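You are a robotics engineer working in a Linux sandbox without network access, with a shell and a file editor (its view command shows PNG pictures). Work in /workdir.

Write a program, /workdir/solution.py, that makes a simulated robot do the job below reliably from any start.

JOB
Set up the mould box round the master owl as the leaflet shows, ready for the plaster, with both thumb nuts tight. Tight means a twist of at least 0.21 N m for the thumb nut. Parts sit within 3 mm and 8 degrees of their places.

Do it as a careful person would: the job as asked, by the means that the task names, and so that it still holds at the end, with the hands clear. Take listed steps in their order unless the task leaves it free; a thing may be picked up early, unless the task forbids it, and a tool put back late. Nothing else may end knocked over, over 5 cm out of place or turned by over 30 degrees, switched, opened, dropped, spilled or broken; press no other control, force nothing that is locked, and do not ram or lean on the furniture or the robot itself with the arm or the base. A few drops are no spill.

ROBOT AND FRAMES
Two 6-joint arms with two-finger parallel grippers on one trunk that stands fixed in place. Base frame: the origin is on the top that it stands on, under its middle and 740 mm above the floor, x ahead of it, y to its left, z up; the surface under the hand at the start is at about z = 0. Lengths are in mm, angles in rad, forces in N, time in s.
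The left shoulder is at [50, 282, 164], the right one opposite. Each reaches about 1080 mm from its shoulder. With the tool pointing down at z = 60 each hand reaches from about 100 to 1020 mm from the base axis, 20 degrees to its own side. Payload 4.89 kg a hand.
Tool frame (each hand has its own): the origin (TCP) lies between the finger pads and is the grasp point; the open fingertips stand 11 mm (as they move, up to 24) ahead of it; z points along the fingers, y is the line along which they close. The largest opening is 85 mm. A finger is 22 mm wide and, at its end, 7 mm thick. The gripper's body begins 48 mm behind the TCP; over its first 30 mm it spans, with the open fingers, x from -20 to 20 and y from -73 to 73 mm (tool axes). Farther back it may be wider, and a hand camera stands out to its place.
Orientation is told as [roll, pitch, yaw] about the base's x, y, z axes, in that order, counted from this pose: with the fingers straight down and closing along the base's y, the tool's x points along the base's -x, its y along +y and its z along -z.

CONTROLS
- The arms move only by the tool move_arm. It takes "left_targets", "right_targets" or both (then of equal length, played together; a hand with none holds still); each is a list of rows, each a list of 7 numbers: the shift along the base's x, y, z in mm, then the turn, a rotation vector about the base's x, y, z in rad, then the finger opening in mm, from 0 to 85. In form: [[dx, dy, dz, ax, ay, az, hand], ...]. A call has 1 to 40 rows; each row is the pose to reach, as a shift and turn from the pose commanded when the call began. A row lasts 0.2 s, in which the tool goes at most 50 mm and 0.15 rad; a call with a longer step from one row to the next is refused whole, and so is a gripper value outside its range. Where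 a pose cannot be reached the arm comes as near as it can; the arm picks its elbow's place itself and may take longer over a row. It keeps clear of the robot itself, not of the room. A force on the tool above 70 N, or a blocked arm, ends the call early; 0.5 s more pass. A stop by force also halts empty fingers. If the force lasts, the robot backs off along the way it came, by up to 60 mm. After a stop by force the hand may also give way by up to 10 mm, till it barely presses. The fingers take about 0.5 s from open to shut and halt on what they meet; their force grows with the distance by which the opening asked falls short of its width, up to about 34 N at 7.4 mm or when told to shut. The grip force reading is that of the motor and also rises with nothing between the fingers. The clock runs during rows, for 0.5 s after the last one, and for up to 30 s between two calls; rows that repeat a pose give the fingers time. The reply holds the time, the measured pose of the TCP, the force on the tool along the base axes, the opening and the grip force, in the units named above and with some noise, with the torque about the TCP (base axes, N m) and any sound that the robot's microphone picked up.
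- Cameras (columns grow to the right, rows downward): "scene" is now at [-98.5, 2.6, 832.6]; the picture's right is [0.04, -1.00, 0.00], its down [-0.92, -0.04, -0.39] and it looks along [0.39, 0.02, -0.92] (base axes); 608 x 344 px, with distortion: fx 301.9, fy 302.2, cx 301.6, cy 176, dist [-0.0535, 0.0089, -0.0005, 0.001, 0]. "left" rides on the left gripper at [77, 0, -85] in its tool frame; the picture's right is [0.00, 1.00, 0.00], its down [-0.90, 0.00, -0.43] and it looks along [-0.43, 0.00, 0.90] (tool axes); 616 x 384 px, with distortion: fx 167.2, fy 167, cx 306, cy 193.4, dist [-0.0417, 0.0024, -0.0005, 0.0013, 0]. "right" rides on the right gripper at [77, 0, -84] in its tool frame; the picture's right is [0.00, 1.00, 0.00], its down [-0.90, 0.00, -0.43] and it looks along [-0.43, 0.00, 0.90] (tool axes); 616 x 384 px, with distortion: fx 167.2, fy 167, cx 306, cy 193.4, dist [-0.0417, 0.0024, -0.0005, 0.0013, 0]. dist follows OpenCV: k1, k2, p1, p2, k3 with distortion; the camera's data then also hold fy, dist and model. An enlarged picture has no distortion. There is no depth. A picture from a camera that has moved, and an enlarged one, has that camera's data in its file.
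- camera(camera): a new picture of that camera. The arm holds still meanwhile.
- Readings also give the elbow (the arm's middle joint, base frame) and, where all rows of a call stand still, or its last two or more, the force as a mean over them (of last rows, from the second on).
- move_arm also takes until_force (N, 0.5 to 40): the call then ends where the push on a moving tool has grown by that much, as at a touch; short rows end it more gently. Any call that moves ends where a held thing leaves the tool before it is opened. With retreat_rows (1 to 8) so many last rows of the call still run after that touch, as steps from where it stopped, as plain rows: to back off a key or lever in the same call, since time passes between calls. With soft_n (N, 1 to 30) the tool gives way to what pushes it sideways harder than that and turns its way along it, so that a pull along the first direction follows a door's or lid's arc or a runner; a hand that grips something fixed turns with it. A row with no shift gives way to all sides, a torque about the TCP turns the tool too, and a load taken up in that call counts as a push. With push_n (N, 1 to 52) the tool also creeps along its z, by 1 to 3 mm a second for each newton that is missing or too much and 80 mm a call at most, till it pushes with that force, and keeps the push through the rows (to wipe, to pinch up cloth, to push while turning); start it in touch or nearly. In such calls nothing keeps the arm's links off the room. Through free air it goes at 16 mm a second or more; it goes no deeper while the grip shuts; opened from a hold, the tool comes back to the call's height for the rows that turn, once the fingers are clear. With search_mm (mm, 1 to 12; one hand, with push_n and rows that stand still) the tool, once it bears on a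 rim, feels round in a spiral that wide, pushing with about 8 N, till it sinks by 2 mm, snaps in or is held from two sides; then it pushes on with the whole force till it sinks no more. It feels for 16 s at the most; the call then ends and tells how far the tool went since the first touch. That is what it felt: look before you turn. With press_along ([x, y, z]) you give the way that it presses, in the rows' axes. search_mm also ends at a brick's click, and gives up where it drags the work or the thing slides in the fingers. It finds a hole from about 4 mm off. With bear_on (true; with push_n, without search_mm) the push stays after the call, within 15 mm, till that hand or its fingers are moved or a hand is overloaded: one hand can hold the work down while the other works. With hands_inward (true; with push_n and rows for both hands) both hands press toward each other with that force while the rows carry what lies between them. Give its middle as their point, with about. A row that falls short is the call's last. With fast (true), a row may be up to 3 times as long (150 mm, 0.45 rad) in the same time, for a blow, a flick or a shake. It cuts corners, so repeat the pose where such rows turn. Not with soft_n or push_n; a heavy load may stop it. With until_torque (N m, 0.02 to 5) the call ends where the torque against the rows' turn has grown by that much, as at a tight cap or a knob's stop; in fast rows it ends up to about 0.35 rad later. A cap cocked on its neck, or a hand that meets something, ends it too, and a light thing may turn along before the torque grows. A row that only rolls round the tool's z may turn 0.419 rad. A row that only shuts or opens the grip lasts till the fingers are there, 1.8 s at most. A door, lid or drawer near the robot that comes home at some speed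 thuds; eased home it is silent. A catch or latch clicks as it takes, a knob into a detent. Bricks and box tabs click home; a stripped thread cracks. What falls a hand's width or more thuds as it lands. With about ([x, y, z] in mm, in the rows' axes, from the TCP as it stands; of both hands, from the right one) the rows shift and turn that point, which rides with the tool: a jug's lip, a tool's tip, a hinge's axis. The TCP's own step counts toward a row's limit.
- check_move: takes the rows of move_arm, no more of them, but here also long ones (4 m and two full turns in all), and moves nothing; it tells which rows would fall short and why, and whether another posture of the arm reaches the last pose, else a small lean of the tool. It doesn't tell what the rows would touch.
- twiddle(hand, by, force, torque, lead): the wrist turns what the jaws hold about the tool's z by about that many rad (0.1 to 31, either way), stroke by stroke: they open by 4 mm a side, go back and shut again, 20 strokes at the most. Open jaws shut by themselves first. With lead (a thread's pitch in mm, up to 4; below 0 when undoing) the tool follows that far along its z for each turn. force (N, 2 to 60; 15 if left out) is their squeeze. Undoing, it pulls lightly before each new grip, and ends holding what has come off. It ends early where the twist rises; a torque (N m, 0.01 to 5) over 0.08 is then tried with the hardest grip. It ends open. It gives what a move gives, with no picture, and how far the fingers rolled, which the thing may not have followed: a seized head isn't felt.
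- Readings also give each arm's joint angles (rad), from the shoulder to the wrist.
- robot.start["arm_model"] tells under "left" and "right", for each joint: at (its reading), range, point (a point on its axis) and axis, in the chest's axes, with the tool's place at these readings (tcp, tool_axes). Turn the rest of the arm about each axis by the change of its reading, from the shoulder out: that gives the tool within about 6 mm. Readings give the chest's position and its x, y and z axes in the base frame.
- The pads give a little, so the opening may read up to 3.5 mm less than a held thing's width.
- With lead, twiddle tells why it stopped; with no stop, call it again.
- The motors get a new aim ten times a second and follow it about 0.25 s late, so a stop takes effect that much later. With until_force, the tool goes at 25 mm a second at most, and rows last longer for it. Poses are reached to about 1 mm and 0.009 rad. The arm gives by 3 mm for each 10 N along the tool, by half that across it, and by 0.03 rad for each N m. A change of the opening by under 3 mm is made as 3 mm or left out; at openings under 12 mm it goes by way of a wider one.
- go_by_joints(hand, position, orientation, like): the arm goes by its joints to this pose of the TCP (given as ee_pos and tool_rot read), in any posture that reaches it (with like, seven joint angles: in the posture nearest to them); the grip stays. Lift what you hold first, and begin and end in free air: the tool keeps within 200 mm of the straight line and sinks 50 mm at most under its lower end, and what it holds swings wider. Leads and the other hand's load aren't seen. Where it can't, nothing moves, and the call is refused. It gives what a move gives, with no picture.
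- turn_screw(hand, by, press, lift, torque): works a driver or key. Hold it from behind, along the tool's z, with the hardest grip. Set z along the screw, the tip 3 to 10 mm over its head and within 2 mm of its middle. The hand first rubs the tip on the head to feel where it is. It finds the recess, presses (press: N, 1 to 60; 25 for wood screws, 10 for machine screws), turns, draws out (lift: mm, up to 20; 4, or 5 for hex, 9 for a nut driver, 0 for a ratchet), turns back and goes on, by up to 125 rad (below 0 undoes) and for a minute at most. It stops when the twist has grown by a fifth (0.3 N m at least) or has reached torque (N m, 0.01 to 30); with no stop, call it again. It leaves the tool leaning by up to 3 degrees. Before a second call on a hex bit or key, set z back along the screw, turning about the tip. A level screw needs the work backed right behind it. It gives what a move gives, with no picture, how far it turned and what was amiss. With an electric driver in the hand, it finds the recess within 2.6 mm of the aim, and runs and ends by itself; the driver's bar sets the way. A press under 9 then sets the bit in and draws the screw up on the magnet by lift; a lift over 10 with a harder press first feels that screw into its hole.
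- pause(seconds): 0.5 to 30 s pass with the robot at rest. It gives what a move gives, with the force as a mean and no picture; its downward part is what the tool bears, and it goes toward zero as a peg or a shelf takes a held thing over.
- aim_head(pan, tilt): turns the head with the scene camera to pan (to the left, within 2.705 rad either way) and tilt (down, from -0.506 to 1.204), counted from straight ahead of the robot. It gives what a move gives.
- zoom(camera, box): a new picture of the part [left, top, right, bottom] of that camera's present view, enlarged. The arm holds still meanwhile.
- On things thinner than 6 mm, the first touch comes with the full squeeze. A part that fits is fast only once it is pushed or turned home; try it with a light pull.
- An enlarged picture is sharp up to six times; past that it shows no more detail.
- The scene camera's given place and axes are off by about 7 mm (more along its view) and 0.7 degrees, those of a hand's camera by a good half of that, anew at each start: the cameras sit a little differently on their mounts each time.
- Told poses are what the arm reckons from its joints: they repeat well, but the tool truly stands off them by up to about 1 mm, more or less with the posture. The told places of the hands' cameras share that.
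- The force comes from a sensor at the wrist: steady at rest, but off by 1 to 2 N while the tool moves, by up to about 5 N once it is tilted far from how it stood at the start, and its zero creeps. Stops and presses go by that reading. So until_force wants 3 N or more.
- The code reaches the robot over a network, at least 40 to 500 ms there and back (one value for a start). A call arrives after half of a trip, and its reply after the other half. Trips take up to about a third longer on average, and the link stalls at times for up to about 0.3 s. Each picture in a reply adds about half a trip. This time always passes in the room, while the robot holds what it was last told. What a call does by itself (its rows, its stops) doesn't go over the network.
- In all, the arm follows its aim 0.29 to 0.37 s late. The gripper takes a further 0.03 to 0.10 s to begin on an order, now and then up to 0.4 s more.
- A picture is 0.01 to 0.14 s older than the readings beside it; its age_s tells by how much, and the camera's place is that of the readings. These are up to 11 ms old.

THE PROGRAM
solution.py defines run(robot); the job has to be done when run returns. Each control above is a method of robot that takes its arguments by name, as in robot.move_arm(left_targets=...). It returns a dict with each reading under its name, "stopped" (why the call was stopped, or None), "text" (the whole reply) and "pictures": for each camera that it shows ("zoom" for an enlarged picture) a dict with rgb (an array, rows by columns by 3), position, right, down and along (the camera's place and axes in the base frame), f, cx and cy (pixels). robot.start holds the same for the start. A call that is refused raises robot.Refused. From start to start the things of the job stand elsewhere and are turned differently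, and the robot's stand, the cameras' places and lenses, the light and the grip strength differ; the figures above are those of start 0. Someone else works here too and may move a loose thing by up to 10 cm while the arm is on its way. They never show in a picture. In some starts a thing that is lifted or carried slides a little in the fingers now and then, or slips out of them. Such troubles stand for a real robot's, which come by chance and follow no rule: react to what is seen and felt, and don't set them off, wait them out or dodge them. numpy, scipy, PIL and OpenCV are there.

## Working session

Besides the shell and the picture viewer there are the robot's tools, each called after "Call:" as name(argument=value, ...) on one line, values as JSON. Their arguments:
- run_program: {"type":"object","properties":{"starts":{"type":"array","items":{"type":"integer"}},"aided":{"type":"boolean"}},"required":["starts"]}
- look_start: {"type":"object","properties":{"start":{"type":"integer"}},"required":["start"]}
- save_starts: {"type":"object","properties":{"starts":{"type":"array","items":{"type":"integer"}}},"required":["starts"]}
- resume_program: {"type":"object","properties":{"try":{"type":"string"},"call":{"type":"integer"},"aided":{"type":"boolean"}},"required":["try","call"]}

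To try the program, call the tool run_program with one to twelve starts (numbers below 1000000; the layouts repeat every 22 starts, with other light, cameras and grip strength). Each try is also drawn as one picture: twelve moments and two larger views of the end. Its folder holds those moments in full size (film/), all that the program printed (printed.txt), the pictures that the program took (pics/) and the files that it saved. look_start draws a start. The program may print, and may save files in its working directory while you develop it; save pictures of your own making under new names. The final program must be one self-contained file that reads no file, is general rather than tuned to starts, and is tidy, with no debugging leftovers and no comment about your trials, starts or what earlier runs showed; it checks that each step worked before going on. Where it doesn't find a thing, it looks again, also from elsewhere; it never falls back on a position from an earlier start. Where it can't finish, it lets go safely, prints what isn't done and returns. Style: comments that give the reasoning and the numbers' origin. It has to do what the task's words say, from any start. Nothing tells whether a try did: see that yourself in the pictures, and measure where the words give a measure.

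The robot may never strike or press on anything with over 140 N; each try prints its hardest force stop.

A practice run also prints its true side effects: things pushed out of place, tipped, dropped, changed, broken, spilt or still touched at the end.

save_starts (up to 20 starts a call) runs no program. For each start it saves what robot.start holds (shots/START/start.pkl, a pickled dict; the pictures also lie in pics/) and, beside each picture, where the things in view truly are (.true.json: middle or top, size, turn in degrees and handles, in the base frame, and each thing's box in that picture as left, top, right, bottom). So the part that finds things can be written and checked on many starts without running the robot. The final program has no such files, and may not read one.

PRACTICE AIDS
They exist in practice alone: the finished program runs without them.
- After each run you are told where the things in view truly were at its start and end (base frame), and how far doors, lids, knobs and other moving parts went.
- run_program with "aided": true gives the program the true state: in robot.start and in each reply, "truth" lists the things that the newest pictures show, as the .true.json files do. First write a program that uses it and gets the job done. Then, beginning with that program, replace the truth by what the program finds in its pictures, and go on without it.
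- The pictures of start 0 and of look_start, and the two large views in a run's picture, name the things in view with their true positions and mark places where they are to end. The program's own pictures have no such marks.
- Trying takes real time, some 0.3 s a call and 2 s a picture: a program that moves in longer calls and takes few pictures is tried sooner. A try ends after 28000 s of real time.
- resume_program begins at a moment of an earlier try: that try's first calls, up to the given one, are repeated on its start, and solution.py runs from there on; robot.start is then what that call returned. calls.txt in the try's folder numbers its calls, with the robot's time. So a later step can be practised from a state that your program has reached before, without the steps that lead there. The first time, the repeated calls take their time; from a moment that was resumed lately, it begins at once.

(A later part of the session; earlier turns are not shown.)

```bash
cd /workdir/dev; cat a_geom.py b_arm.py c_shapes.py
```

```text
import contextlib
import itertools
from collections import namedtuple

import cv2
import numpy as np
from scipy.optimize import least_squares
from scipy.spatial import ConvexHull
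from scipy.spatial.transform import Rotation

# ----------------------------------------------------------------------------
# Poses: 4 x 4 matrices, mm and rad.
# ----------------------------------------------------------------------------

PI = np.pi
UP = np.array([0.0, 0.0, 1.0])
TOOL_DOWN = np.diag([-1.0, 1.0, -1.0, 1.0])     # the tool's axes at roll = pitch = yaw = 0


def pose(shift=(0, 0, 0), turn=(0, 0, 0)):
    T = np.eye(4)
    T[:3, :3] = cv2.Rodrigues(np.array(turn, float))[0]
    T[:3, 3] = shift
    return T


def flat(x, y, yaw=0.0, z=0.0):
    return pose((x, y, z), (0, 0, yaw))


def inv(T):
    out = np.eye(4)
    out[:3, :3] = T[:3, :3].T
    out[:3, 3] = -T[:3, :3].T @ T[:3, 3]
    return out


def apply(T, points):
    return np.asarray(points, float) @ T[:3, :3].T + T[:3, 3]


def shifted(T, by):
    return pose(by) @ T


def turn_of(T):
    return Rotation.from_matrix(T[:3, :3]).as_rotvec()


def yaw_of(T):
    return np.arctan2(T[1, 0], T[0, 0])


def tilt_of(T):
    return np.arccos(np.clip(T[2, 2], -1, 1))


def levelled(T):
    return flat(T[0, 3], T[1, 3], yaw_of(T))


def distance(A, B):
    return np.linalg.norm(A[:3, 3] - B[:3, 3])


def angle(A, B):
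    return np.linalg.norm(turn_of(inv(A) @ B))


def blend(A, B, share):
    """The pose that lies this share of the straight way from A to B."""
    T = A @ pose(turn=share * turn_of(inv(A) @ B))
    T[:3, 3] = A[:3, 3] + share * (B[:3, 3] - A[:3, 3])
    return T


def unit(v):
    return v / np.maximum(np.linalg.norm(v, axis=-1, keepdims=True), 1e-9)


def box(x, y, z, round_=False):
    """A box from its ranges along the three axes, as (pose of its middle, half sizes, round).
    A round one stands for the upright cylinder in it."""
    ranges = np.array([x, y, z], float)
    return pose(ranges.mean(1)), np.abs(ranges[:, 1] - ranges[:, 0]) / 2, round_


def moved(T, boxes):
    return [(T @ frame, half, round_) for frame, half, round_ in boxes]


CUBE = np.array(list(itertools.product((-1.0, 1.0), repeat=3)))
CAN = np.array([(np.cos(t), np.sin(t), z) for t in np.arange(16) * PI / 8 for z in (-1, 1)])


def corners(frame, half, round_):
    return apply(frame, (CAN if round_ else CUBE) * half)


class Boxes:
    """A set of boxes to keep clear of."""

    FAR = 60.0      # no margin that is asked for is as wide as this

    def __init__(self, boxes):
        frames = np.array([frame for frame, _, _ in boxes]).reshape(-1, 4, 4)
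        self.half = np.array([half for _, half, _ in boxes]).reshape(-1, 3)
        self.round = np.array([round_ for _, _, round_ in boxes], bool)
        self.axes, self.middle = frames[:, :3, :3], frames[:, :3, 3]
        self.extent = np.einsum("bij,bj->bi", np.abs(self.axes), self.half)

    def gap(self, balls):
        """For each row of balls (x, y, z, radius), its least distance to a box; below zero inside one."""
        points, radii = balls[..., :3], balls[..., 3]
        reach = self.extent + self.FAR + radii.max()
        near = ((points.min((0, 1)) < self.middle + reach) & (points.max((0, 1)) > self.middle - reach)).all(1)
        least = np.full(len(balls), self.FAR)
        for i in np.nonzero(near)[0]:
            local = np.abs((points - self.middle[i]) @ self.axes[i])
            x, y, z = np.moveaxis(local - self.half[i], -1, 0)
            across = np.hypot(local[..., 0], local[..., 1]) - self.half[i, 0] if self.round[i] else beyond(x, y)
            least = np.minimum(least, (beyond(across, z) - radii).min(1))
        return least


def beyond(a, b):
    """The distance from a corner's inside, for a point that lies a and b beyond its two faces."""
    return np.where((a > 0) & (b > 0), np.hypot(a, b), np.maximum(a, b))

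# ----------------------------------------------------------------------------
# The arms' kinematics and bodies.
# The link lengths are read off robot.start["arm_model"]; the left arm is the
# mirror image of the right one. Joints: pan, shoulder, elbow, three at the wrist.
# ----------------------------------------------------------------------------

SIDE = {"left": -1.0, "right": 1.0}
ARM_FOOT = np.array([60.0, -420.0, 164.0])      # the right arm's pan axis at shoulder height
UPPER_ARM, FOREARM, WRIST, WRIST_TO_TCP = 425.0, 392.0, 100.0, 242.0
OFFSET = 134.0                                  # the tool's plane lies this far beside the pan axis
# The told joint ranges, each less 0.05 to 0.1 rad. The elbow and the fifth joint
# also stay away from stretched, where rows of tool poses would be ambiguous.
JOINT_LOW = np.array([-2.88, -1.55, 0.30, -1.05, 0.45, -2.98])
JOINT_HIGH = np.array([2.88, 1.85, 2.81, 4.65, 2.69, 2.98])


def links(hand, q):
    """Axes and joint places for rows of joint angles, as of the right arm."""
    pan, lift, elbow, w1, w2, w3 = np.atleast_2d(q).T[:, :, None]
    ahead = np.hstack([np.cos(pan), np.sin(pan), 0 * pan])
    side = np.hstack([-np.sin(pan), np.cos(pan), 0 * pan])
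    upper = np.sin(lift) * ahead + np.cos(lift) * UP
    fore = np.sin(lift + elbow) * ahead + np.cos(lift + elbow) * UP
    axis = np.cos(lift + elbow - w1) * ahead - np.sin(lift + elbow - w1) * UP
    z = np.sin(w2) * np.cross(side, axis) + np.cos(w2) * side
    x = -np.cos(w3) * axis - np.sin(w3) * np.cross(z, axis)
    knee = ARM_FOOT + UPPER_ARM * upper
    wrist = knee + FOREARM * fore
    centre = wrist + OFFSET * side + WRIST * axis
    flip = np.array([1, SIDE[hand], 1])
    parts = dict(side=side, upper=upper, fore=fore, axis=axis, x=x, z=z, knee=knee,
                 wrist=wrist, centre=centre, foot=ARM_FOOT + 0 * knee)
    return {name: value * flip for name, value in parts.items()}


def tool_poses(hand, q):
    k = links(hand, q)
    T = np.tile(np.eye(4), (len(k["z"]), 1, 1))
    T[:, :3, 0], T[:, :3, 1], T[:, :3, 2] = k["x"], np.cross(k["z"], k["x"]), k["z"]
    T[:, :3, 3] = k["centre"] + WRIST_TO_TCP * k["z"]
    return T


def joints_for(hand, poses):
    """Joint angles for tool poses, elbow up; NaN where a pose is out of reach."""
    T = np.asarray(poses).reshape(-1, 4, 4)
    flip = np.array([1, SIDE[hand], 1])
    x, z = T[:, :3, 0] * flip, T[:, :3, 2] * flip
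    centre = T[:, :3, 3] * flip - WRIST_TO_TCP * z - ARM_FOOT
    with np.errstate(invalid="ignore"):
        pan = (np.arctan2(centre[:, 1], centre[:, 0])
               - np.arcsin(OFFSET / np.hypot(centre[:, 0], centre[:, 1])))
        ahead = np.stack([np.cos(pan), np.sin(pan), 0 * pan], 1)
        side = np.cross(UP, ahead)
        axis = unit(np.cross(z, side))
        wrist = centre - WRIST * axis
        out, high = (wrist * ahead).sum(1), wrist[:, 2]
        elbow = np.arccos((out ** 2 + high ** 2 - UPPER_ARM ** 2 - FOREARM ** 2)
                          / (2 * UPPER_ARM * FOREARM))
        lift = np.arctan2(out, high) - np.arctan2(FOREARM * np.sin(elbow),
                                                  UPPER_ARM + FOREARM * np.cos(elbow))
        w1 = lift + elbow - np.arctan2(-axis[:, 2], (axis * ahead).sum(1))
        w2 = np.arccos((z * side).sum(1))
        w3 = np.arctan2((np.cross(x, axis) * z).sum(1), -(axis * x).sum(1))
        q = np.stack([pan, lift, elbow, w1, w2, w3], 1)
        q[~((q >= JOINT_LOW) & (q <= JOINT_HIGH)).all(1)] = np.nan
    return q


def capsules(hand, q):
    """The arm's links as (name, one end, other end, radius), sized like a UR5e's."""
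    k = links(hand, q)
    side, foot, knee, wrist, centre, z = (k[n] for n in ("side", "foot", "knee", "wrist", "centre", "z"))
    return [
        ("foot", foot - 160 * UP, foot - 130 * UP, 75),
        ("column", foot - 100 * UP, foot + 20 * UP, 60),
        ("shoulder", foot + 38 * side, foot + 158 * side, 60),
        ("upper", foot + 138 * side, foot + 138 * side + 400 * k["upper"], 52),
        ("elbow", knee + 27 * side, knee + 147 * side, 58),
        ("fore", knee + 7 * side, wrist + 7 * side, 40),
        ("wrist1", wrist - 13 * side, wrist + 127 * side, 41),
        ("wrist2", centre - 110 * k["axis"], centre + 10 * k["axis"], 41),
        ("wrist3", centre - 20 * z, centre + 112 * z, 41),
    ]


def stout(links_):
    """The links as the room meets them: the forearm is as thick as its elbow housing and overshoots
    both its joints by 22 mm; the others get 6 mm for their caps."""
    return [(name, a - 22 * unit(b - a), b + 22 * unit(b - a), 58) if name == "fore" else (name, a, b, radius + 6)
            for name, a, b, radius in links_]


def tip_reach(opening):
    """How far the fingertips stand ahead of the TCP. They swing on 57 mm links; this
    gives the told 11 mm when open and 24 mm when shut, and agrees with touching the table."""
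    return np.sqrt(57.15 ** 2 - (opening / 2 - 5.1) ** 2) - 32.3


def hand_boxes(opening):
    """The gripper without its camera, in the tool frame, from the told sizes and from pictures of it."""
    half, tip = opening / 2, tip_reach(opening)
    boxes = [box((-15, 15), (-38, 38), (-105, -48)),
             box((-38, 38), (-38, 38), (-135, -103)),
             box((-55, -30), (-18, 18), (-122, -82))]
    for s in (-1, 1):
        boxes += [box((-11, 11), (s * half, s * (half + 7.5)), (tip - 38, tip)),
                  box((-7, 7), (s * half, s * (half + 14.5)), (tip - 42, tip - 6)),
                  box((-17, 17), (s * (half + 2), s * (half + 34)), (tip - 66, tip - 42)),
                  box((-19, 19), (s * max(half - 14, 5), s * (62 + opening / 7.7)), (tip - 104, tip - 62))]
    return boxes


def hand_balls(opening):
    """The gripper as balls (x, y, z, radius) in the tool frame, for planning."""
    half, tip = opening / 2, tip_reach(opening)
    balls = [(0, 0, -66, 20), (0, 0, -90, 26), (0, 0, -122, 40), (-41, 0, -102, 25), (82, 0, -100, 21),
             (52, 0, -114, 12)]
    knuckle = np.array([half + 27.5, tip - 52])
    driver = np.array([61 + opening / 21, -67 - opening / 3.9])
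    for s in (-1, 1):
        balls += [(x, s * (half + 3.75), tip - z, 4.2) for x in (-7.2, 0, 7.2) for z in (4, 11, 19, 28)]
        balls += [(0, s * (half + 8), tip - z, 7.5) for z in (13, 23, 33)]
        balls += [(x, s * (half + 11), tip - 46, 9) for x in (-10, 10)]
        balls += [(0, s * 27, -92, 19), (0, s * (half / 2 + 10), tip / 2 - 65, 19)]
        for share in (0, 0.33, 0.67, 1):
            y, z = knuckle + share * (driver - knuckle)
            balls += [(x, s * y, z, 9) for x in (-7, 7)]
    return np.array(balls)


def link_balls(links_):
    """Capsules as rows of balls, at most a radius apart."""
    return np.stack([np.c_[a + share * (b - a), np.full(len(a), radius)] for _, a, b, radius in links_
                     for share in np.linspace(0, 1, int(np.linalg.norm(b[0] - a[0]) / radius) + 2)], 1)


def carried(tools, balls):
    """Balls that ride with the tool, one row of them for each tool pose."""
    points = balls[:, :3] @ tools[:, :3, :3].transpose(0, 2, 1) + tools[:, None, :3, 3]
    return np.concatenate([points, np.broadcast_to(balls[:, 3:], (*points.shape[:2], 1))], 2)


def link_gap(balls, links_):
    """For each row of balls, its least distance to these capsules."""
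    least = np.inf
    for _, a, b, radius in links_:
        offset, axis = balls[..., :3] - a[:, None], (b - a)[:, None]
        share = np.clip((offset * axis).sum(2) / (axis * axis).sum(2), 0, 1)
        gaps = np.linalg.norm(offset - share[..., None] * axis, axis=2) - radius - balls[..., 3]
        least = np.minimum(least, gaps.min(1))
    return least


# The scene camera's mast, from pictures of it: a round foot, a plate and a leaning pole.
MAST = [box((-46, 46), (-46, 46), (0, 45), True), box((-80, 65), (-22, 22), (45, 115))] + moved(
    pose((-9, 0, 110), (0, -0.172, 0)), [box((-20, 20), (-20, 20), z, True) for z in ((0, 330), (330, 780))])
BALL = unit(np.array([v for v in itertools.product((-1.0, 0.0, 1.0), repeat=3) if any(v)])) * 1.1


def robot_pieces(joints, openings, eye, slack):
    """Convex pieces that cover the robot as seen from `eye`. They are grown by 0.8 mm and by
    `slack` times their distance, for the camera's error. Links round the eye itself are left out."""
    def grow(point):
        return 0.8 + slack * np.linalg.norm(point - eye)

    boxes, pieces = MAST[:-1], []           # the pole's top is above or behind every camera's view
    for hand, q in joints.items():
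        boxes += moved(tool_poses(hand, q)[0], hand_boxes(openings[hand]))
        for _, a, b, radius in capsules(hand, q):
            if min(np.linalg.norm(a - eye), np.linalg.norm(b - eye)) > 130:
                pieces.append(np.vstack([end + BALL * (radius + grow(end)) for end in (a, b)]))
    return pieces + [corners(frame, half + grow(frame[:3, 3]), round_) for frame, half, round_ in boxes]

# ----------------------------------------------------------------------------
# Shapes: unions of convex pieces, plus lines that lie in their faces.
# ----------------------------------------------------------------------------

def ring(x, y, z, a, b=None, start=0.0, end=2 * PI, n=25):
    t = np.linspace(start, end, n)
    return np.c_[x + a * np.cos(t), y + (b or a) * np.sin(t), np.full(n, z)]


def lathe(profile, x=0.0):
    """A convex turned piece from (radius, height) pairs."""
    return np.vstack([ring(x, 0, z, r, n=33)[:-1] for r, z in profile])


def prism(outline, z0, z1):
    return np.array([(x, y, z) for x, y in outline for z in (z0, z1)], float)


def brick(x, y, z):
    return corners(*box(x, y, z))


def egg(middle, radii, bluntness=2.0, roll=0.0):
    """An ellipsoid round the x axis; a bluntness over 2 makes its flanks straighter."""
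    t = np.linspace(-PI / 2, PI / 2, 15)
    along = np.sign(t) * np.abs(np.sin(t)) ** (2 / bluntness)
    across = np.abs(np.cos(t)) ** (2 / bluntness)
    round_x = np.linspace(0, 2 * PI, 24, endpoint=False)
    points = np.array([(a, r * np.cos(w), r * np.sin(w)) for a, r in zip(along, across) for w in round_x])
    return apply(pose(middle, (roll, 0, 0)), np.unique(points.round(5), axis=0) * radii)


class Shape:
    """Holds points along all edges that a picture may show, `step` mm apart.
    A line is (points, normal of the face that it lies in)."""

    def __init__(self, pieces, lines=(), step=1.5, rounded=False):
        hulls = [ConvexHull(piece) for piece in pieces]
        self.pieces = [hull.points[hull.vertices] for hull in hulls]
        self.planes = [np.unique(hull.equations.round(5), axis=0) for hull in hulls]
        self.cloud = np.vstack(self.pieces)
        self.middle = (self.cloud.min(0) + self.cloud.max(0)) / 2
        self.radius = np.linalg.norm(self.cloud - self.middle, axis=1).max()
        self.boxes = [self._box_round(piece) for piece in self.pieces]
        samples = [self._hull_edges(hull, i, step) for i, hull in enumerate(hulls)]
        for points, normal in lines:
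            normals = np.tile(normal, (len(points) - 1, 1))
            samples.append(self._along(points[:-1], points[1:], normals, normals, step))
        self.points, self.ways, self.left, self.right = np.split(np.vstack(samples), 4, axis=1)
        # Facets under 25 degrees apart stand for a round face, which shows only its outline.
        bend = (self.left * self.right).sum(1)
        self.sharp = ((bend < np.cos(np.radians(25))) | (bend > 1 - 1e-9)) & (not rounded)

    @staticmethod
    def _box_round(piece):
        low, high = piece.min(0), piece.max(0)
        radii = np.linalg.norm((piece - (low + high) / 2)[:, :2], axis=1)
        return box(*zip(low, high), round_=radii.max() < 0.51 * (high - low)[:2].min())

    @staticmethod
    def _along(a, b, left, right, step):
        count = np.maximum(np.round(np.linalg.norm(b - a, axis=1) / step), 1).astype(int)
        edge = np.repeat(np.arange(len(a)), count)
        share = np.concatenate([(np.arange(n) + 0.5) / n for n in count])[:, None]
        return np.hstack([a[edge] + share * (b - a)[edge], unit(b - a)[edge], left[edge], right[edge]])

    def _hull_edges(self, hull, index, step):
        face, k = np.nonzero(hull.neighbors > np.arange(len(hull.simplices))[:, None])
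        left, right = hull.equations[face, :3], hull.equations[hull.neighbors[face, k], :3]
        a, b = (hull.points[hull.simplices[face, (k + i) % 3]] for i in (1, 2))
        bent = (left * right).sum(1) < 1 - 1e-5
        samples = self._along(a[bent], b[bent], left[bent], right[bent], step)
        for i, planes in enumerate(self.planes):       # seams between pieces do not show
            if i != index:
                samples = samples[(samples[:, :3] @ planes[:, :3].T + planes[:, 3]).max(1) > 0.05]
        return samples

    def way(self, A, B):
        """How far the shape's farthest point goes from one pose to another."""
        return np.linalg.norm(apply(A, self.cloud) - apply(B, self.cloud), axis=1).max()

    def gap(self, balls):
        """The least distance of balls (x, y, z, radius) from the shape's faces."""
        return min(((balls[:, :3] @ planes[:, :3].T + planes[:, 3]).max(1) - balls[:, 3]).min()
                   for planes in self.planes)

    def hides(self, points, eye, grow):
        """Which points lie behind this shape grown by so many mm; all in the shape's frame."""
        hidden = np.zeros(len(points), bool)
        for planes in self.planes:
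            start = points @ planes[:, :3].T + planes[:, 3] - grow
            fall = start - (planes[:, :3] @ eye + planes[:, 3] - grow)
            cross = start / np.where(np.abs(fall) < 1e-9, 1e-9, fall)
            enter = np.where(fall >= 0, cross, 0).max(1)
            leave = np.where(fall < 0, cross, 1).min(1)
            hidden |= np.maximum(enter, 0) < np.minimum(leave, 1)
        return hidden

    def edges_seen_from(self, eye):
        sight = unit(eye - self.points)
        left, right = (sight * self.left).sum(1), (sight * self.right).sum(1)
        outline = (left > 0) != (right > 0)
        seen = np.nonzero(outline | (self.sharp & (np.minimum(left, right) > 0.05)))[0]
        seen = seen[~self.hides(self.points[seen], eye, -0.2)]
        return self.points[seen], self.ways[seen]


# All sizes below were measured in enlarged hand-camera pictures of the parts.
# A part's origin lies under its middle, with x along its length.

PLATE_TOP, GROOVE_FLOOR, BOX_TOP, SCREW_TOP = 22.0, 14.0, 84.0, 113.6
CLAY_HEIGHT = 16.0
POST_X, GROOVE_Y, NOTCH_X, NOTCH_DEPTH = 98.0, 50.0, 74.0, 31.0
SLOT = 4.35                     # half the width of the grooves and notches; boards are 8 thick
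STUD_HOLES = ((-54.0, 33.0), (50.0, 33.0))
CLAW_HOLE_X = 9.0


def base_shape():
    """The painted owl's head points to -x, which tells the base's two ends apart."""
    pieces = [brick((-120, 120), (-78, 78), (2, PLATE_TOP))]
    lines = [ring(-38.5, 0, PLATE_TOP, 16.2, 18.15, 0.7, 2 * PI - 0.7)]
    for s in (-1, 1):
        pieces += [lathe([(9, PLATE_TOP), (9, BOX_TOP)], s * POST_X),
                   lathe([(4, BOX_TOP), (4, SCREW_TOP - 1), (3, SCREW_TOP)], s * POST_X)]
        groove = np.array([(1, 1), (-1, 1), (-1, -1), (1, -1), (1, 1)]) * (95.5, SLOT) + (0, s * GROOVE_Y)
        lines += [np.c_[groove, np.full(5, PLATE_TOP)],
                  ring(-1.4, 0, PLATE_TOP, 28.05, 20.55, s * 0.7, s * 2.5, 13),
                  ring(26, s * 12.55, PLATE_TOP, 5, 10.25, -s * 1.2, s * 2.8, 13)]
    return Shape(pieces, [(line, UP) for line in lines], step=3.0)


def clay_shape(side):
    """The half that lies at +y (side 1) or -y. Its origin is that of the whole bed.
    The outline is cut into convex slices where its inner edge turns inward."""
    inner = [[(-69, 0.3), (-55.3, 0.3), (-51.8, 13)], [(-51.8, 13), (-44, 19.2)], [(-44, 19.2), (-27, 20), (-13, 21.6)],
             [(-13, 21.6), (12.2, 22.6), (18.2, 25.6)], [(18.2, 25.6), (30.4, 25.6)],
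             [(30.4, 25.6), (30.9, 8.9), (69, 16)]]
    flip = np.array([1, side, 1])
    pieces = [prism(edge + [(edge[-1][0], 45.1), (edge[0][0], 45.1)], 0, CLAY_HEIGHT) * flip for edge in inner]
    lines = [(ring(x, y, CLAY_HEIGHT, 4.8) * flip, UP) for x, y in STUD_HOLES]
    lines += [(ring(x, 34, z, 3.4) * flip, way) for x in (-25, 20) for z, way in ((CLAY_HEIGHT, UP), (0, -UP))]
    return Shape(pieces, lines, step=2.0)


def board_shape(length, height, notch_at, notches_up):
    """A board with two notches whose mouths flare. Its outline is given as (x, depth from the notched edge)."""
    end, inner, outer = length / 2, notch_at - SLOT, notch_at + SLOT
    outlines = [[(x, depth) for x in (-end, end) for depth in (NOTCH_DEPTH, height)],
                [(s * x, depth) for s in (-1, 1) for x, depth in ((inner, NOTCH_DEPTH), (inner, 2), (inner - 1.5, 0))]]
    tooth = [(outer, NOTCH_DEPTH), (outer, 2), (outer + 1.5, 0), (end, 0), (end, NOTCH_DEPTH)]
    outlines += [[(s * x, depth) for x, depth in tooth] for s in (-1, 1)]
    return Shape([np.array([(x, y, height - depth if notches_up else depth) for x, depth in outline for y in (-4.1, 4.1)])
                  for outline in outlines], step=2.0)


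def owl_shape():
    """It lies on its flat back: head at -x, body, beak and two feet."""
    eggs = [egg((-25.5, 0, 15.3), (15.3, 17.5, 16.3)), egg((10, 0, 14.5), (25.5, 20.2, 19), 2.3),
            egg((-19.6, 0, 29.5), (3.8, 8.4, 9.5))]
    eggs += [egg((37.7, s * 12.4, 24), (5.2, 6.2, 11), roll=-s * 0.68) for s in (-1, 1)]
    return Shape([np.maximum(points, (-np.inf, -np.inf, 0)) for points in eggs], step=3.0, rounded=True)


def plug_shape():
    return Shape([prism([(-18.3, -8), (18.3, -14.8), (18.3, 14.8), (-18.3, 8)], 0, 26)])


def stud_shape():
    return Shape([lathe([(3.3, 0), (4.4, 1.9), (4.4, 10.2)]),
                  lathe([(7.4, 10.2), (7.2, 18.8), (5.5, 22.8)])], step=1.0)


def claw_shape():
    """A bar on two feet; the toe that hooks over the short board is at -x."""
    return Shape([brick((-26.9, 26.9), (-11.9, 11.9), (6, 17))]
                 + [brick((s * 20.1, s * 26.9), (-11.9, 11.9), (0, 6)) for s in (-1, 1)],
                 [(ring(CLAW_HOLE_X, 0, 17, 4.8), UP), (ring(CLAW_HOLE_X, 0, 6, 4.8), -UP)])


def nut_shape():
    """A chamfered knob with twelve lobes, on a boss. Every other lobe belongs to one convex piece."""
    turns = np.arange(12)[:, None] * PI / 6 + np.linspace(0, PI / 6, 7)
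    lobes = (14.5 - 0.5 * np.cos(12 * turns))[..., None] * np.dstack([np.cos(turns), np.sin(turns)])
    halves = [np.vstack(lobes[i::2]) for i in (0, 1)]
    return Shape([lathe([(9, 0), (9, 5.3)])]
                 + [np.vstack([prism(half, 6.4, 16.3), prism(0.94 * half, 5.3, 17.4)]) for half in halves],
                 [(ring(0, 0, 17.4, 4.3, n=49), UP), (ring(0, 0, 0, 4.3, n=49), -UP)])


def leaflet_shape():
    """A panel on a prop, leaning back by 31 degrees; its origin is the middle of its foot."""
    shape = Shape([np.array([(x, y, z) for x in (-210, 210) for y, z in ((0, 3), (160, 265), (193, 3))])], step=5.0)
    shape.boxes = moved(pose(turn=(-np.radians(31), 0, 0)), [box((-210, 210), (0, 160), (0, 310))])
    return shape


def joined(*placed, step):
    return Shape([apply(T, piece) for shape, T in placed for piece in shape.pieces], step=step)
```

```bash
cd /workdir/dev; cat d_view.py e_find.py f_parts.py
```

```text
# ----------------------------------------------------------------------------
# Pictures, and fitting a shape's edges to them.
# ----------------------------------------------------------------------------

def camera_pose(picture):
    T = np.eye(4)
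    T[:3, :3] = Rotation.from_matrix(np.c_[picture["right"], picture["down"], picture["along"]]).as_matrix()
    T[:3, 3] = picture["position"]
    return T


def fill(clouds, size):
    canvas = np.zeros((size[1], size[0]), np.uint8)
    for pixels in clouds:
        cv2.fillConvexPoly(canvas, cv2.convexHull((np.clip(pixels, -3e4, 3e4) * 8).astype(np.int32)), 1, shift=3)
    return canvas


def grown(mask, pixels):
    width = 2 * int(round(pixels)) + 1
    return cv2.dilate(mask.astype(np.uint8), cv2.getStructuringElement(cv2.MORPH_ELLIPSE, (width, width))) > 0


class View:
    """A picture without distortion, with its camera's pose."""

    def __init__(self, rgb, T, f, centre):
        # The told centre counts from the picture's corner; pixel indices count from a pixel's middle.
        self.rgb, self.T, self.f, self.centre = rgb, T, f, np.array(centre) - 0.5
        self.size = np.array(rgb.shape[1::-1])
        self.smooth = cv2.GaussianBlur(rgb.astype(np.float32), (0, 0), 0.7)
        # Most pixels lie on plain faces, so the median step between them is the grain.
        grain = np.median(np.linalg.norm(self.smooth[::3, 2:] - self.smooth[::3, :-2], axis=2))
        self.faintest_edge = max(5.0, 2.2 * grain)
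        self.blocked = np.zeros(rgb.shape[:2], bool)    # where the robot itself is in the picture

    @property
    def eye(self):
        return self.T[:3, 3]

    def project(self, points):
        c = apply(inv(self.T), points)
        return c[..., :2] / np.maximum(c[..., 2:], 1.0) * self.f + self.centre

    def on_level(self, pixels, z):
        """Where the sight lines of these pixels meet the height z (far off if they do not)."""
        flat_rays = (np.asarray(pixels, float) - self.centre) / self.f
        rays = np.concatenate([flat_rays, np.ones_like(flat_rays[..., :1])], -1) @ self.T[:3, :3].T
        return self.eye + rays * (z - self.eye[2]) / np.minimum(rays[..., 2:], -1e-3)

    def pixels_per_mm(self, point):
        return self.f / max(apply(inv(self.T), point)[2], 1.0)

    def inside(self, pixels, border=0.0):
        return ((pixels > border) & (pixels < self.size - 1 - border)).all(-1)

    def at(self, mask, points):
        """The mask's value where these points appear; False outside the picture."""
        pixels = self.project(points)
        column, row = np.clip(pixels.round().astype(int), 0, self.size - 1).T
        return mask[row, column] & self.inside(pixels, 3)

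    def outline(self, pieces):
        """The mask of the pixels that these convex pieces cover."""
        clouds = []
        for piece in pieces:
            depth = apply(inv(self.T), piece)[:, 2:] - 10       # what is nearer than 10 mm is cut off
            ahead = depth[:, 0] > 0
            a, b = depth[ahead, None], depth[~ahead]
            cuts = (piece[~ahead] * a - piece[ahead, None] * b) / (a - b)
            if ahead.any():
                clouds.append(self.project(np.vstack([piece[ahead], cuts.reshape(-1, 3)])))
        return fill(clouds, self.size) > 0

    def edges_near(self, pixels, along, reach):
        """For each pixel, the offset across `along` to the likeliest edge within reach."""
        across = np.c_[-along[:, 1], along[:, 0]]
        steps = np.arange(-int(reach) - 2, int(reach) + 3)
        grid = pixels[:, None] + steps[:, None] * across[:, None]
        strips = [(grid + k * along[:, None]).astype(np.float32) for k in (-1.5, 0, 1.5)]
        colour = sum(cv2.remap(self.smooth, s[..., 0], s[..., 1], cv2.INTER_LINEAR,
                               borderMode=cv2.BORDER_REPLICATE) for s in strips) / 3
        rise = np.linalg.norm(colour[:, 2:] - colour[:, :-2], axis=2)
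        before, here, after, steps = rise[:, :-2], rise[:, 1:-1], rise[:, 2:], steps[2:-2]
        peak = (here >= before) & (here >= after) & (here > self.faintest_edge)
        # The square root keeps a glaring edge from outbidding a fair one that is nearer.
        merit = peak * np.sqrt(here) * np.exp(-(steps / reach) ** 2)
        at = np.arange(len(pixels)), merit.argmax(1)
        bend = np.minimum(before[at] - 2 * here[at] + after[at], -1e-6)
        offset = steps[at[1]] + np.clip(0.5 * (before[at] - after[at]) / bend, -0.5, 0.5)
        return across, offset, peak[at]


def visible_edges(shape, T, view, others):
    """The shape's edge points that this view can show; `others` are (shape, pose) in the way."""
    points, ways = shape.edges_seen_from(apply(inv(T), view.eye))
    world = apply(T, points)
    # Edges at the table drown in their own shadow.
    keep = view.at(~view.blocked, world) & (world[:, 2] > 2.5)
    for other, at in others:
        index = np.nonzero(keep)[0]
        keep[index] = ~other.hides(apply(inv(at), world[index]), apply(inv(at), view.eye), 0.8)
    return points[keep], ways[keep]


def edge_offsets(points, ways, T, view, reach):
    pixels = view.project(apply(T, points))
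    along = unit(view.project(apply(T, points + 0.2 * ways)) - pixels)
    return (pixels, *view.edges_near(pixels, along, reach))


def fit(shape, guess, view, doubt, reach, others=(), pivot=None):
    """Moves a shape from `guess` until its edges lie on those in the view.
    doubt: how far the guess may be off in the six ways of the frame `pivot` (mm, rad).
    reach: how far to look for edges at first (mm).
    Returns the pose and the share of its visible edges that the picture bears out."""
    middle = apply(guess, shape.middle)
    pivot = pose(middle) if pivot is None else pivot
    scale = view.pixels_per_mm(middle)
    firmness = np.diag(1 / np.array(doubt, float) ** 2)
    change, T = np.zeros(6), guess
    for i, pixels_off in enumerate(np.geomspace(max(reach * scale, 3), 2.5, 7)):
        if i % 3 == 0:
            points, ways = visible_edges(shape, T, view, others)
        if len(points) < 20:
            return T, 0.0
        pixels, across, offset, found = edge_offsets(points, ways, T, view, pixels_off)
        target = (pixels * across).sum(1) + offset
        # Neighbouring points err alike: all together count as 30 measurements good to 0.15 mm.
        trust = 30 / len(points) / max(0.15 * scale, 0.4) ** 2
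        for _ in range(3):
            world = apply(T, points)
            c = apply(inv(view.T), world)
            miss = target - (view.project(world) * across).sum(1)
            slope = np.c_[across, -(across * c[:, :2]).sum(1) / c[:, 2]] * view.f / c[:, 2:]
            slope = slope @ view.T[:3, :3].T @ pivot[:3, :3]
            J = np.c_[slope, np.cross(apply(inv(pivot), world), slope)]
            weight = trust * found / (1 + (miss / max(pixels_off / 3.5, 0.7)) ** 2)
            change += np.linalg.solve(J.T * weight @ J + firmness, J.T @ (weight * miss) - firmness @ change)
            T = pivot @ pose(change[:3], change[3:]) @ inv(pivot) @ guess
    # The shapes are true to about 0.4 mm, and an edge is placed to about a pixel.
    near = max(1.2, 0.4 * scale)
    _, across, offset, found = edge_offsets(points, ways, T, view, near + 1)
    # Both main directions count alike, or a board's long edges would outvote its ends.
    weights = (across @ np.linalg.eigh(across.T @ across)[1]) ** 2
    return T, float(np.mean((found & (np.abs(offset) < near)) @ weights / (weights.sum(0) + 1e-9)))


def best_fit(shape, guesses, view, doubt, reach, others=(), pivot=None):
    """Tries the guesses, the likeliest first, until one fits beyond doubt. A later one has to fit clearly better."""
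    best = guesses[0], 0.0
    for guess in guesses:
        T, edges = fit(shape, guess, view, doubt, reach, others, pivot)
        best = (T, edges) if edges > best[1] + 0.06 else best
        if best[1] > 0.85:
            break
    return best

# ----------------------------------------------------------------------------
# Finding things: blobs of a thing's colour, matched by outline, confirmed by edges.
# ----------------------------------------------------------------------------

class Colours:
    """A view's colours as log(R/G) and log(G/B), counted from the table's own, which
    cancels the camera's cast; and its brightness over that of the table nearby."""

    def __init__(self, view, free):
        log = np.log(view.smooth + 4)
        tint = -np.diff(log, axis=2)
        sample, centre = tint[::3, ::3][free[::3, ::3]], np.array([0.09, 0.22])     # beige
        for radius in (0.18, 0.1, 0.06):
            near = sample[np.linalg.norm(sample - centre, axis=1) < radius]
            centre = np.median(near, axis=0) if len(near) > 200 else centre
        self.red, self.yellow = np.moveaxis(tint - centre, 2, 0)
        self.table = np.hypot(self.red, self.yellow) < 0.09
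        weight = (self.table & free)[::8, ::8].astype(np.float32) + 1e-4
        blur = 8 * max(view.pixels_per_mm(view.on_level(view.size / 2, 0)), 1)      # 64 mm, wider than a shadow
        level = cv2.GaussianBlur(weight * log[::8, ::8, 1], (0, 0), blur) / cv2.GaussianBlur(weight, (0, 0), blur)
        self.light = np.exp(log[..., 1] - cv2.resize(level, tuple(view.size)))
        self.grey = (np.abs(self.red + 0.1) < 0.17) & (self.yellow < -0.07) & (self.yellow > -0.42)


# Each limit lies midway between the colour clusters that the things form.
COLOUR = {
    "green": lambda c: (c.red < -0.28) & (c.yellow > -0.1),
    "yellow": lambda c: (c.yellow > 0.33) & (c.red < 0.45 * c.yellow),
    "clay": lambda c: (c.red > 0.2) & (c.yellow > 0.17 * c.red) & (c.yellow < 1.3 * c.red),
    "red": lambda c: (c.red > 0.27) & (c.yellow < 0.25 * c.red),
    "blue": lambda c: (c.red + c.yellow < -0.36) & (c.yellow < -0.1),
    "wood": lambda c: (c.red > 0.03) & (c.red < 0.25) & (c.yellow > 0.07) & (c.yellow < 0.4),
    "white": lambda c: c.grey & (c.light > 0.62),
    "bright": lambda c: c.grey & (c.light > 0.85),
    "black": lambda c: (c.red < 0.08) & (c.red > -0.3) & (c.yellow < 0) & (c.light < 0.55 + 0.2 * c.grey),
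    "grey": lambda c: c.grey & (c.yellow < -0.11),
    "not table": lambda c: ~c.table,
}


def slide(shape, poses, view, votes, way, size):
    """Slides the shape's outline in each pose over the view, by up to `way` pixels, at a scale
    that makes its radius `size` pixels. A pixel votes 1 if it has the thing's colour, -1 if not
    and 0 if it is hidden. The poses share their middle. Returns (merit, best pose) for each."""
    middle = apply(poses[0], shape.middle)
    pixel, shrink = view.project(middle), size / (shape.radius * view.pixels_per_mm(middle))
    edge = int(1.5 * size)
    half = np.round(np.multiply(way, shrink)).astype(int) + edge
    window = cv2.warpAffine(votes, np.c_[np.eye(2) * shrink, half - pixel * shrink], tuple(2 * half + 1))
    matches = []
    for T in poses:
        clouds = [(view.project(apply(T, piece)) - pixel) * shrink + edge for piece in shape.pieces]
        body = fill(clouds, (2 * edge + 1,) * 2)
        stencil = (1.4 * body - 0.4 * grown(body, size / 10)).astype(np.float32)
        _, most, _, corner = cv2.minMaxLoc(cv2.matchTemplate(window, stencil, cv2.TM_CCORR))
        end = view.on_level(pixel + (np.add(corner, edge) - half) / shrink, middle[2])
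        matches.append((most / max(body.sum(), 1), shifted(T, end - middle)))
    return matches


def turned(T, about, yaws):
    """The pose turned about the upright through one of its own points."""
    x, y, _ = apply(T, about)
    return [flat(x, y, yaw) @ flat(-x, -y) @ T for yaw in yaws]


def guesses(kind, rest, view, votes, blob):
    """The likeliest poses for a blob: the best two that face different ways, or four of a tipped thing."""
    shape, (left, top, width, height) = kind.mark, blob
    middle = apply(rest, shape.middle)
    start = view.on_level((left + width / 2, top + height / 2), middle[2])
    radius = shape.radius * view.pixels_per_mm(start)
    step = PI / 24                          # moves the rim by 3 of the 22 pixels in the radius
    turns, ways = (kind.turns, 2) if abs(rest[2, 2]) > 0.99 else ((0, 2 * PI), 4)
    poses = turned(shifted(rest, start - middle), shape.middle, np.arange(*turns, step))
    matches = sorted(slide(shape, poses, view, votes, (width / 2 + radius / 2, height / 2 + radius / 2), 22),
                     key=lambda match: -match[0])
    best = []
    for _, T in matches:
        if len(best) < ways and all(angle(T, other) > PI / ways for other in best):
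            best.append(T)
    fine = np.linspace(-step, step, 9)
    return [max(slide(shape, turned(T, shape.middle, fine), view, votes, (radius / 4,) * 2, 55),
                key=lambda match: match[0])[1] for T in best]


def quality_of(kind, T, edges, view, coloured, free):
    """0 unless enough of the thing is in view, has its colour, stands out from what is
    round it and shows its edges; 1 if all that is wholly so."""
    shown = min(view.at(free, apply(T, kind.mark.points)).mean() / kind.in_view, 1)
    if shown < 0.4 or edges < 0.45:
        return 0.0
    body = view.outline([apply(T, piece) for piece in kind.mark.pieces])
    rim = grown(body, 4 * view.pixels_per_mm(T[:3, 3])) & ~body
    cover, spill = ((coloured & free & area).sum() / max((free & area).sum(), 1) for area in (body, rim))
    return (cover > 0.55 and spill < 0.45) * shown * (cover - spill + 2 * edges) / 3


LEVEL = (1e-3, 1e-5, 1e-5)      # doubt about the height and tilt of a thing that rests on the table
LOOSE = (8, 0.15, 0.15)         # and of one that lies or leans on other things


def spot(kinds, most, view, colours, free, others, tipped=False, level=LEVEL):
    """Up to `most` things of these kinds, which share a colour, in the `free` pixels of a view,
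    as (quality, kind, pose), the best first. Their pixels are taken out of `free`.
    With `tipped`, they may lie otherwise than upright."""
    coloured = COLOUR[kinds[0].colour](colours)
    found, count = [], -1
    while count < len(found) < most:        # things that touch form one blob, so look again
        count, trials = len(found), []
        votes = cv2.blur(np.where(free, np.where(coloured, 1, -1), 0).astype(np.float32), (3, 3))
        for *blob, area in cv2.connectedComponentsWithStats((votes > 0.3).astype(np.uint8))[2][1:]:
            scale = view.pixels_per_mm(view.on_level(np.add(blob[:2], np.divide(blob[2:], 2)), 0))
            if area < 0.12 * (kinds[0].mark.radius * scale) ** 2:
                continue
            for kind, rest in [(kind, rest) for kind in kinds for rest in kind.rests[:None if tipped else 1]]:
                reach = 1.5 + 0.03 * kind.shape.radius
                for T in guesses(kind, rest, view, votes, blob):
                    for off in (2 * reach, reach) if level is LOOSE else (reach,):
                        T, edges = fit(kind.shape, T, view, (off, off, *level, 0.1), off, others)
                    trials.append((quality_of(kind, T, edges, view, coloured, free), edges, kind, T))
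        for quality, edges, kind, T in sorted(trials, key=lambda trial: -trial[0]):
            if quality > 0.5 and len(found) < most and quality_of(kind, T, edges, view, coloured, free) > 0.8 * quality:
                found.append((quality, kind, T))
                body = view.outline([apply(T, piece) for piece in kind.shape.pieces])
                free &= ~grown(body, 2 * view.pixels_per_mm(T[:3, 3]))
    return found

# ----------------------------------------------------------------------------
# The things of the job, how each is held, and where the leaflet puts it.
# ----------------------------------------------------------------------------

def resting(shape, down):
    """The pose in which a shape lies on the table with this direction of its own pointing down."""
    T = pose(turn=unit(np.cross(down, -UP) + (1e-6, 0, 0)) * np.arccos(-down[2]))
    return shifted(T, -apply(T, shape.cloud)[:, 2].min() * UP)


def settled(T):
    """What is let go on the table within half a radian of upright falls upright."""
    return levelled(T) if tilt_of(T) < 0.5 else T


class Kind:
    """period: the turn after which the thing looks the same.
    mark: the part of the shape that has its colour, if not all.
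    in_view: the share of it that can be seen against the table.
    grips: (x, y, height, width, the axis along which the fingers close). With a level axis the height
        is the least one of the fingertips in the seat; otherwise it is that of the middle between them.
    lean: how far the hand may lean when it seats the thing.
    entry: how far above its seat the thing first meets what guides it.
    drop: how far above its seat it has to be let go.
    sides: its own directions that may point down after a fall or on the way back, the more upright first."""

    def __init__(self, name, shape, colour=None, period=2 * PI, turns=None, mark=None, in_view=1.0,
                 grips=(), lean=0.0, entry=0.0, drop=0.0, sides=()):
        self.name, self.shape, self.colour, self.period = name, shape, colour, period
        self.turns, self.mark, self.in_view = turns or (0, period), mark or shape, in_view
        self.grips, self.lean, self.entry, self.drop = grips, lean, entry, drop
        self.stages = [np.eye(4)] + [resting(shape, unit(np.array(down, float))) for down in sides]
        self.rests = [T for T in self.stages if np.allclose(settled(T), T)]
        self.alike = [flat(0, 0, yaw) for yaw in np.arange(0, 2 * PI - 1e-6, period)]
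        _, spread = np.unique(np.round(shape.points / 20), axis=0, return_index=True)
        self.balls = np.c_[shape.points[spread], np.full(len(spread), 3.0)]

    def like(self, T, other):
        """Of the poses that look the same as T, the one nearest to `other`."""
        yaw = yaw_of(inv(T) @ other)
        return T @ flat(0, 0, yaw if self.period == ROUND else self.period * np.round(yaw / self.period))


class Board(Kind):
    """A board that falls may lean at any angle short of upside down, low on the rack or high on the base."""

    def __init__(self, name, colour, length, height, notch_at, notches_up, **more):
        shape = board_shape(length, height, notch_at, notches_up)
        super().__init__(name, shape, colour, PI, lean=0.55, sides=[Y, -Y], **more)
        self.length = length
        self.rests = [shifted(resting(shape, (0, np.sin(roll), -np.cos(roll))), floor * UP)
                      for roll in np.arange(7) * PI / 8 for floor in (9, 50)]


ROUND = PI / 6                  # a turned part is tried in twelve turns
PITCH = 1.25                    # the screws are M8
X, Y, Z = np.eye(3)
CLAYS = [Kind("clay half", clay_shape(s), "clay", lean=0.55, entry=14, sides=[s * Y, Z],
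              grips=[(0, s * 33.6, 3, 23, Y), (-27, s * 32.6, 3, 25, Y), (49.7, s * 12.5, 3, 38.4, X),
                     (0, s * 33.6, 8, CLAY_HEIGHT, Z)])
         for s in (1, -1)]
# The fingertips have to stay above the clay, so the owl falls the last few millimetres.
# On its side it is too long to be held by its ends; held aslant, it can be rolled to within 25 degrees of its back.
OWL = Kind("owl", owl_shape(), "white", entry=16, drop=6.5, sides=[(0, 0.42, -0.9), (0, -0.42, -0.9), Y, -Y],
           grips=[(9, 0, 10, 39.2, Y)] + [(9, 0, 14.5, 39, 0.54 * s * Y + 0.8417 * Z) for s in (1, -1)])
# The plug is the same upside down, so one of its slanting sides stands for both.
PLUG = Kind("plug", plug_shape(), "yellow", entry=16, sides=[(-6.8, 36.6, 0), X, -X],
            grips=[(-4, 0, 17.5, 25.4, Y), (0, 0, 17.5, 36.6, X), (0, 0, 13, 26, Z)])
STUD = Kind("stud", stud_shape(), "green", ROUND, entry=10.2, sides=[X, Z],
            grips=[(0, 0, 11.7, 14.8, Y), (0, 0, 11.4, 22.8, Z)])
LONG_BOARD = Board("long board", "bright", 190, 70, NOTCH_X, True, entry=24, grips=[(x, 0, 48, 8, Y) for x in (0, 35)])
# Gripped in its middle, a short board would put a finger too near the post.
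SHORT_BOARD = Board("short board", "blue", 140, 62, GROOVE_Y, False, entry=62, grips=[(26, 0, 40, 8, Y)])
BOARDS = [LONG_BOARD, SHORT_BOARD]
CLAW = Kind("claw", claw_shape(), "red", lean=0.27, entry=SCREW_TOP - BOX_TOP + 6, sides=[Y, -Y, X, -X, Z],
            grips=[(3, 0, 7.5, 24, Y), (0, 0, 7.5, 54, X)])
# A nut slides down its screw until the thread takes it, six turns above the claw.
NUT = Kind("thumb nut", nut_shape(), "black", ROUND, entry=SCREW_TOP - 95, drop=6 * PITCH,
           sides=[(6.4, 0, -5.5), X, Z], grips=[(0, 0, 6.5, 29.1, Y), (0, 0, 8.7, 17.4, Z)])

BASE = Kind("base", base_shape(), "grey")
BLOCK = Kind("stud block", Shape([brick((-85, 85), (-18, 18), (0, 16))], step=3.0), "wood", PI)
RACK = Kind("rack", Shape([brick((-35, 35), (-90, 90), (0, 18))], step=3.0), "wood", PI)
RACK_SLOTS = [flat(0, y, 0, 6) for y in (69, 23, -23, -69)]     # the long boards, then the short ones
# The leaflet faces the robot, and only its lower part is seen against the table.
LEAFLET = Kind("leaflet", leaflet_shape(), "not table", turns=(-2.4, -0.7), in_view=0.7, mark=Shape(
    [np.array([(x, y, z) for x in (-210, 210) for y, z in ((0, 3), (114, 190), (5, 3))])], step=9.0))


class Thing:
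    """T is its pose, or None while that is not known; seat is where it belongs on the base.
    A board in the rack and a part in its seat ride on that `host`, at the pose `berth`."""

    def __init__(self, kind, seat=None):
        self.kind, self.seat = kind, seat
        self.T = self.last_place = self.host = self.berth = None

    @property
    def done(self):
        return self.host is not None and self.host.kind is BASE


def loaded(host, riders):
    """The kind of thing that the base or the rack makes with what rides on it.
    The white boards are too like the table, so the rack is found by the blue ones."""
    shape = joined((host.kind.shape, np.eye(4)), *((part.kind.shape, part.berth) for part in riders), step=3.0)
    blue = [(part.kind.shape, part.berth) for part in riders if part.kind is SHORT_BOARD]
    if host.kind is RACK and blue:
        return Kind("rack", shape, "blue", mark=joined(*blue, step=6.0))
    return Kind(host.kind.name, shape, "not table")


def parts_in_order():
    """The parts in the order of the leaflet's steps, with their seats as its top view shows."""
    # The clay halves are aimed 0.15 mm outward, within their pins' play, so as to pass each other.
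    seats = [(kind, flat(0, 0.15 * side, 0, PLATE_TOP)) for kind, side in zip(CLAYS, (1, -1))]
    seats += [(OWL, flat(-12, 0, 0, PLATE_TOP)), (PLUG, flat(50.3, 0, 0, PLATE_TOP))]
    seats += [(STUD, flat(x, side * y, 0, PLATE_TOP + CLAY_HEIGHT - STUD.entry))
              for side in (1, -1) for x, y in STUD_HOLES]
    seats += [(LONG_BOARD, flat(0, y, 0, GROOVE_FLOOR)) for y in (GROOVE_Y, -GROOVE_Y)]
    seats += [(SHORT_BOARD, flat(x, 0, PI / 2, PLATE_TOP)) for x in (NOTCH_X, -NOTCH_X)]
    seats += [(CLAW, flat(0, 0, yaw) @ flat(POST_X - CLAW_HOLE_X, 0, 0, BOX_TOP - 6)) for yaw in (0, PI)]
    seats += [(NUT, flat(x, 0, 0, BOX_TOP + 11)) for x in (POST_X, -POST_X)]
    return [Thing(kind, seat) for kind, seat in seats]
```

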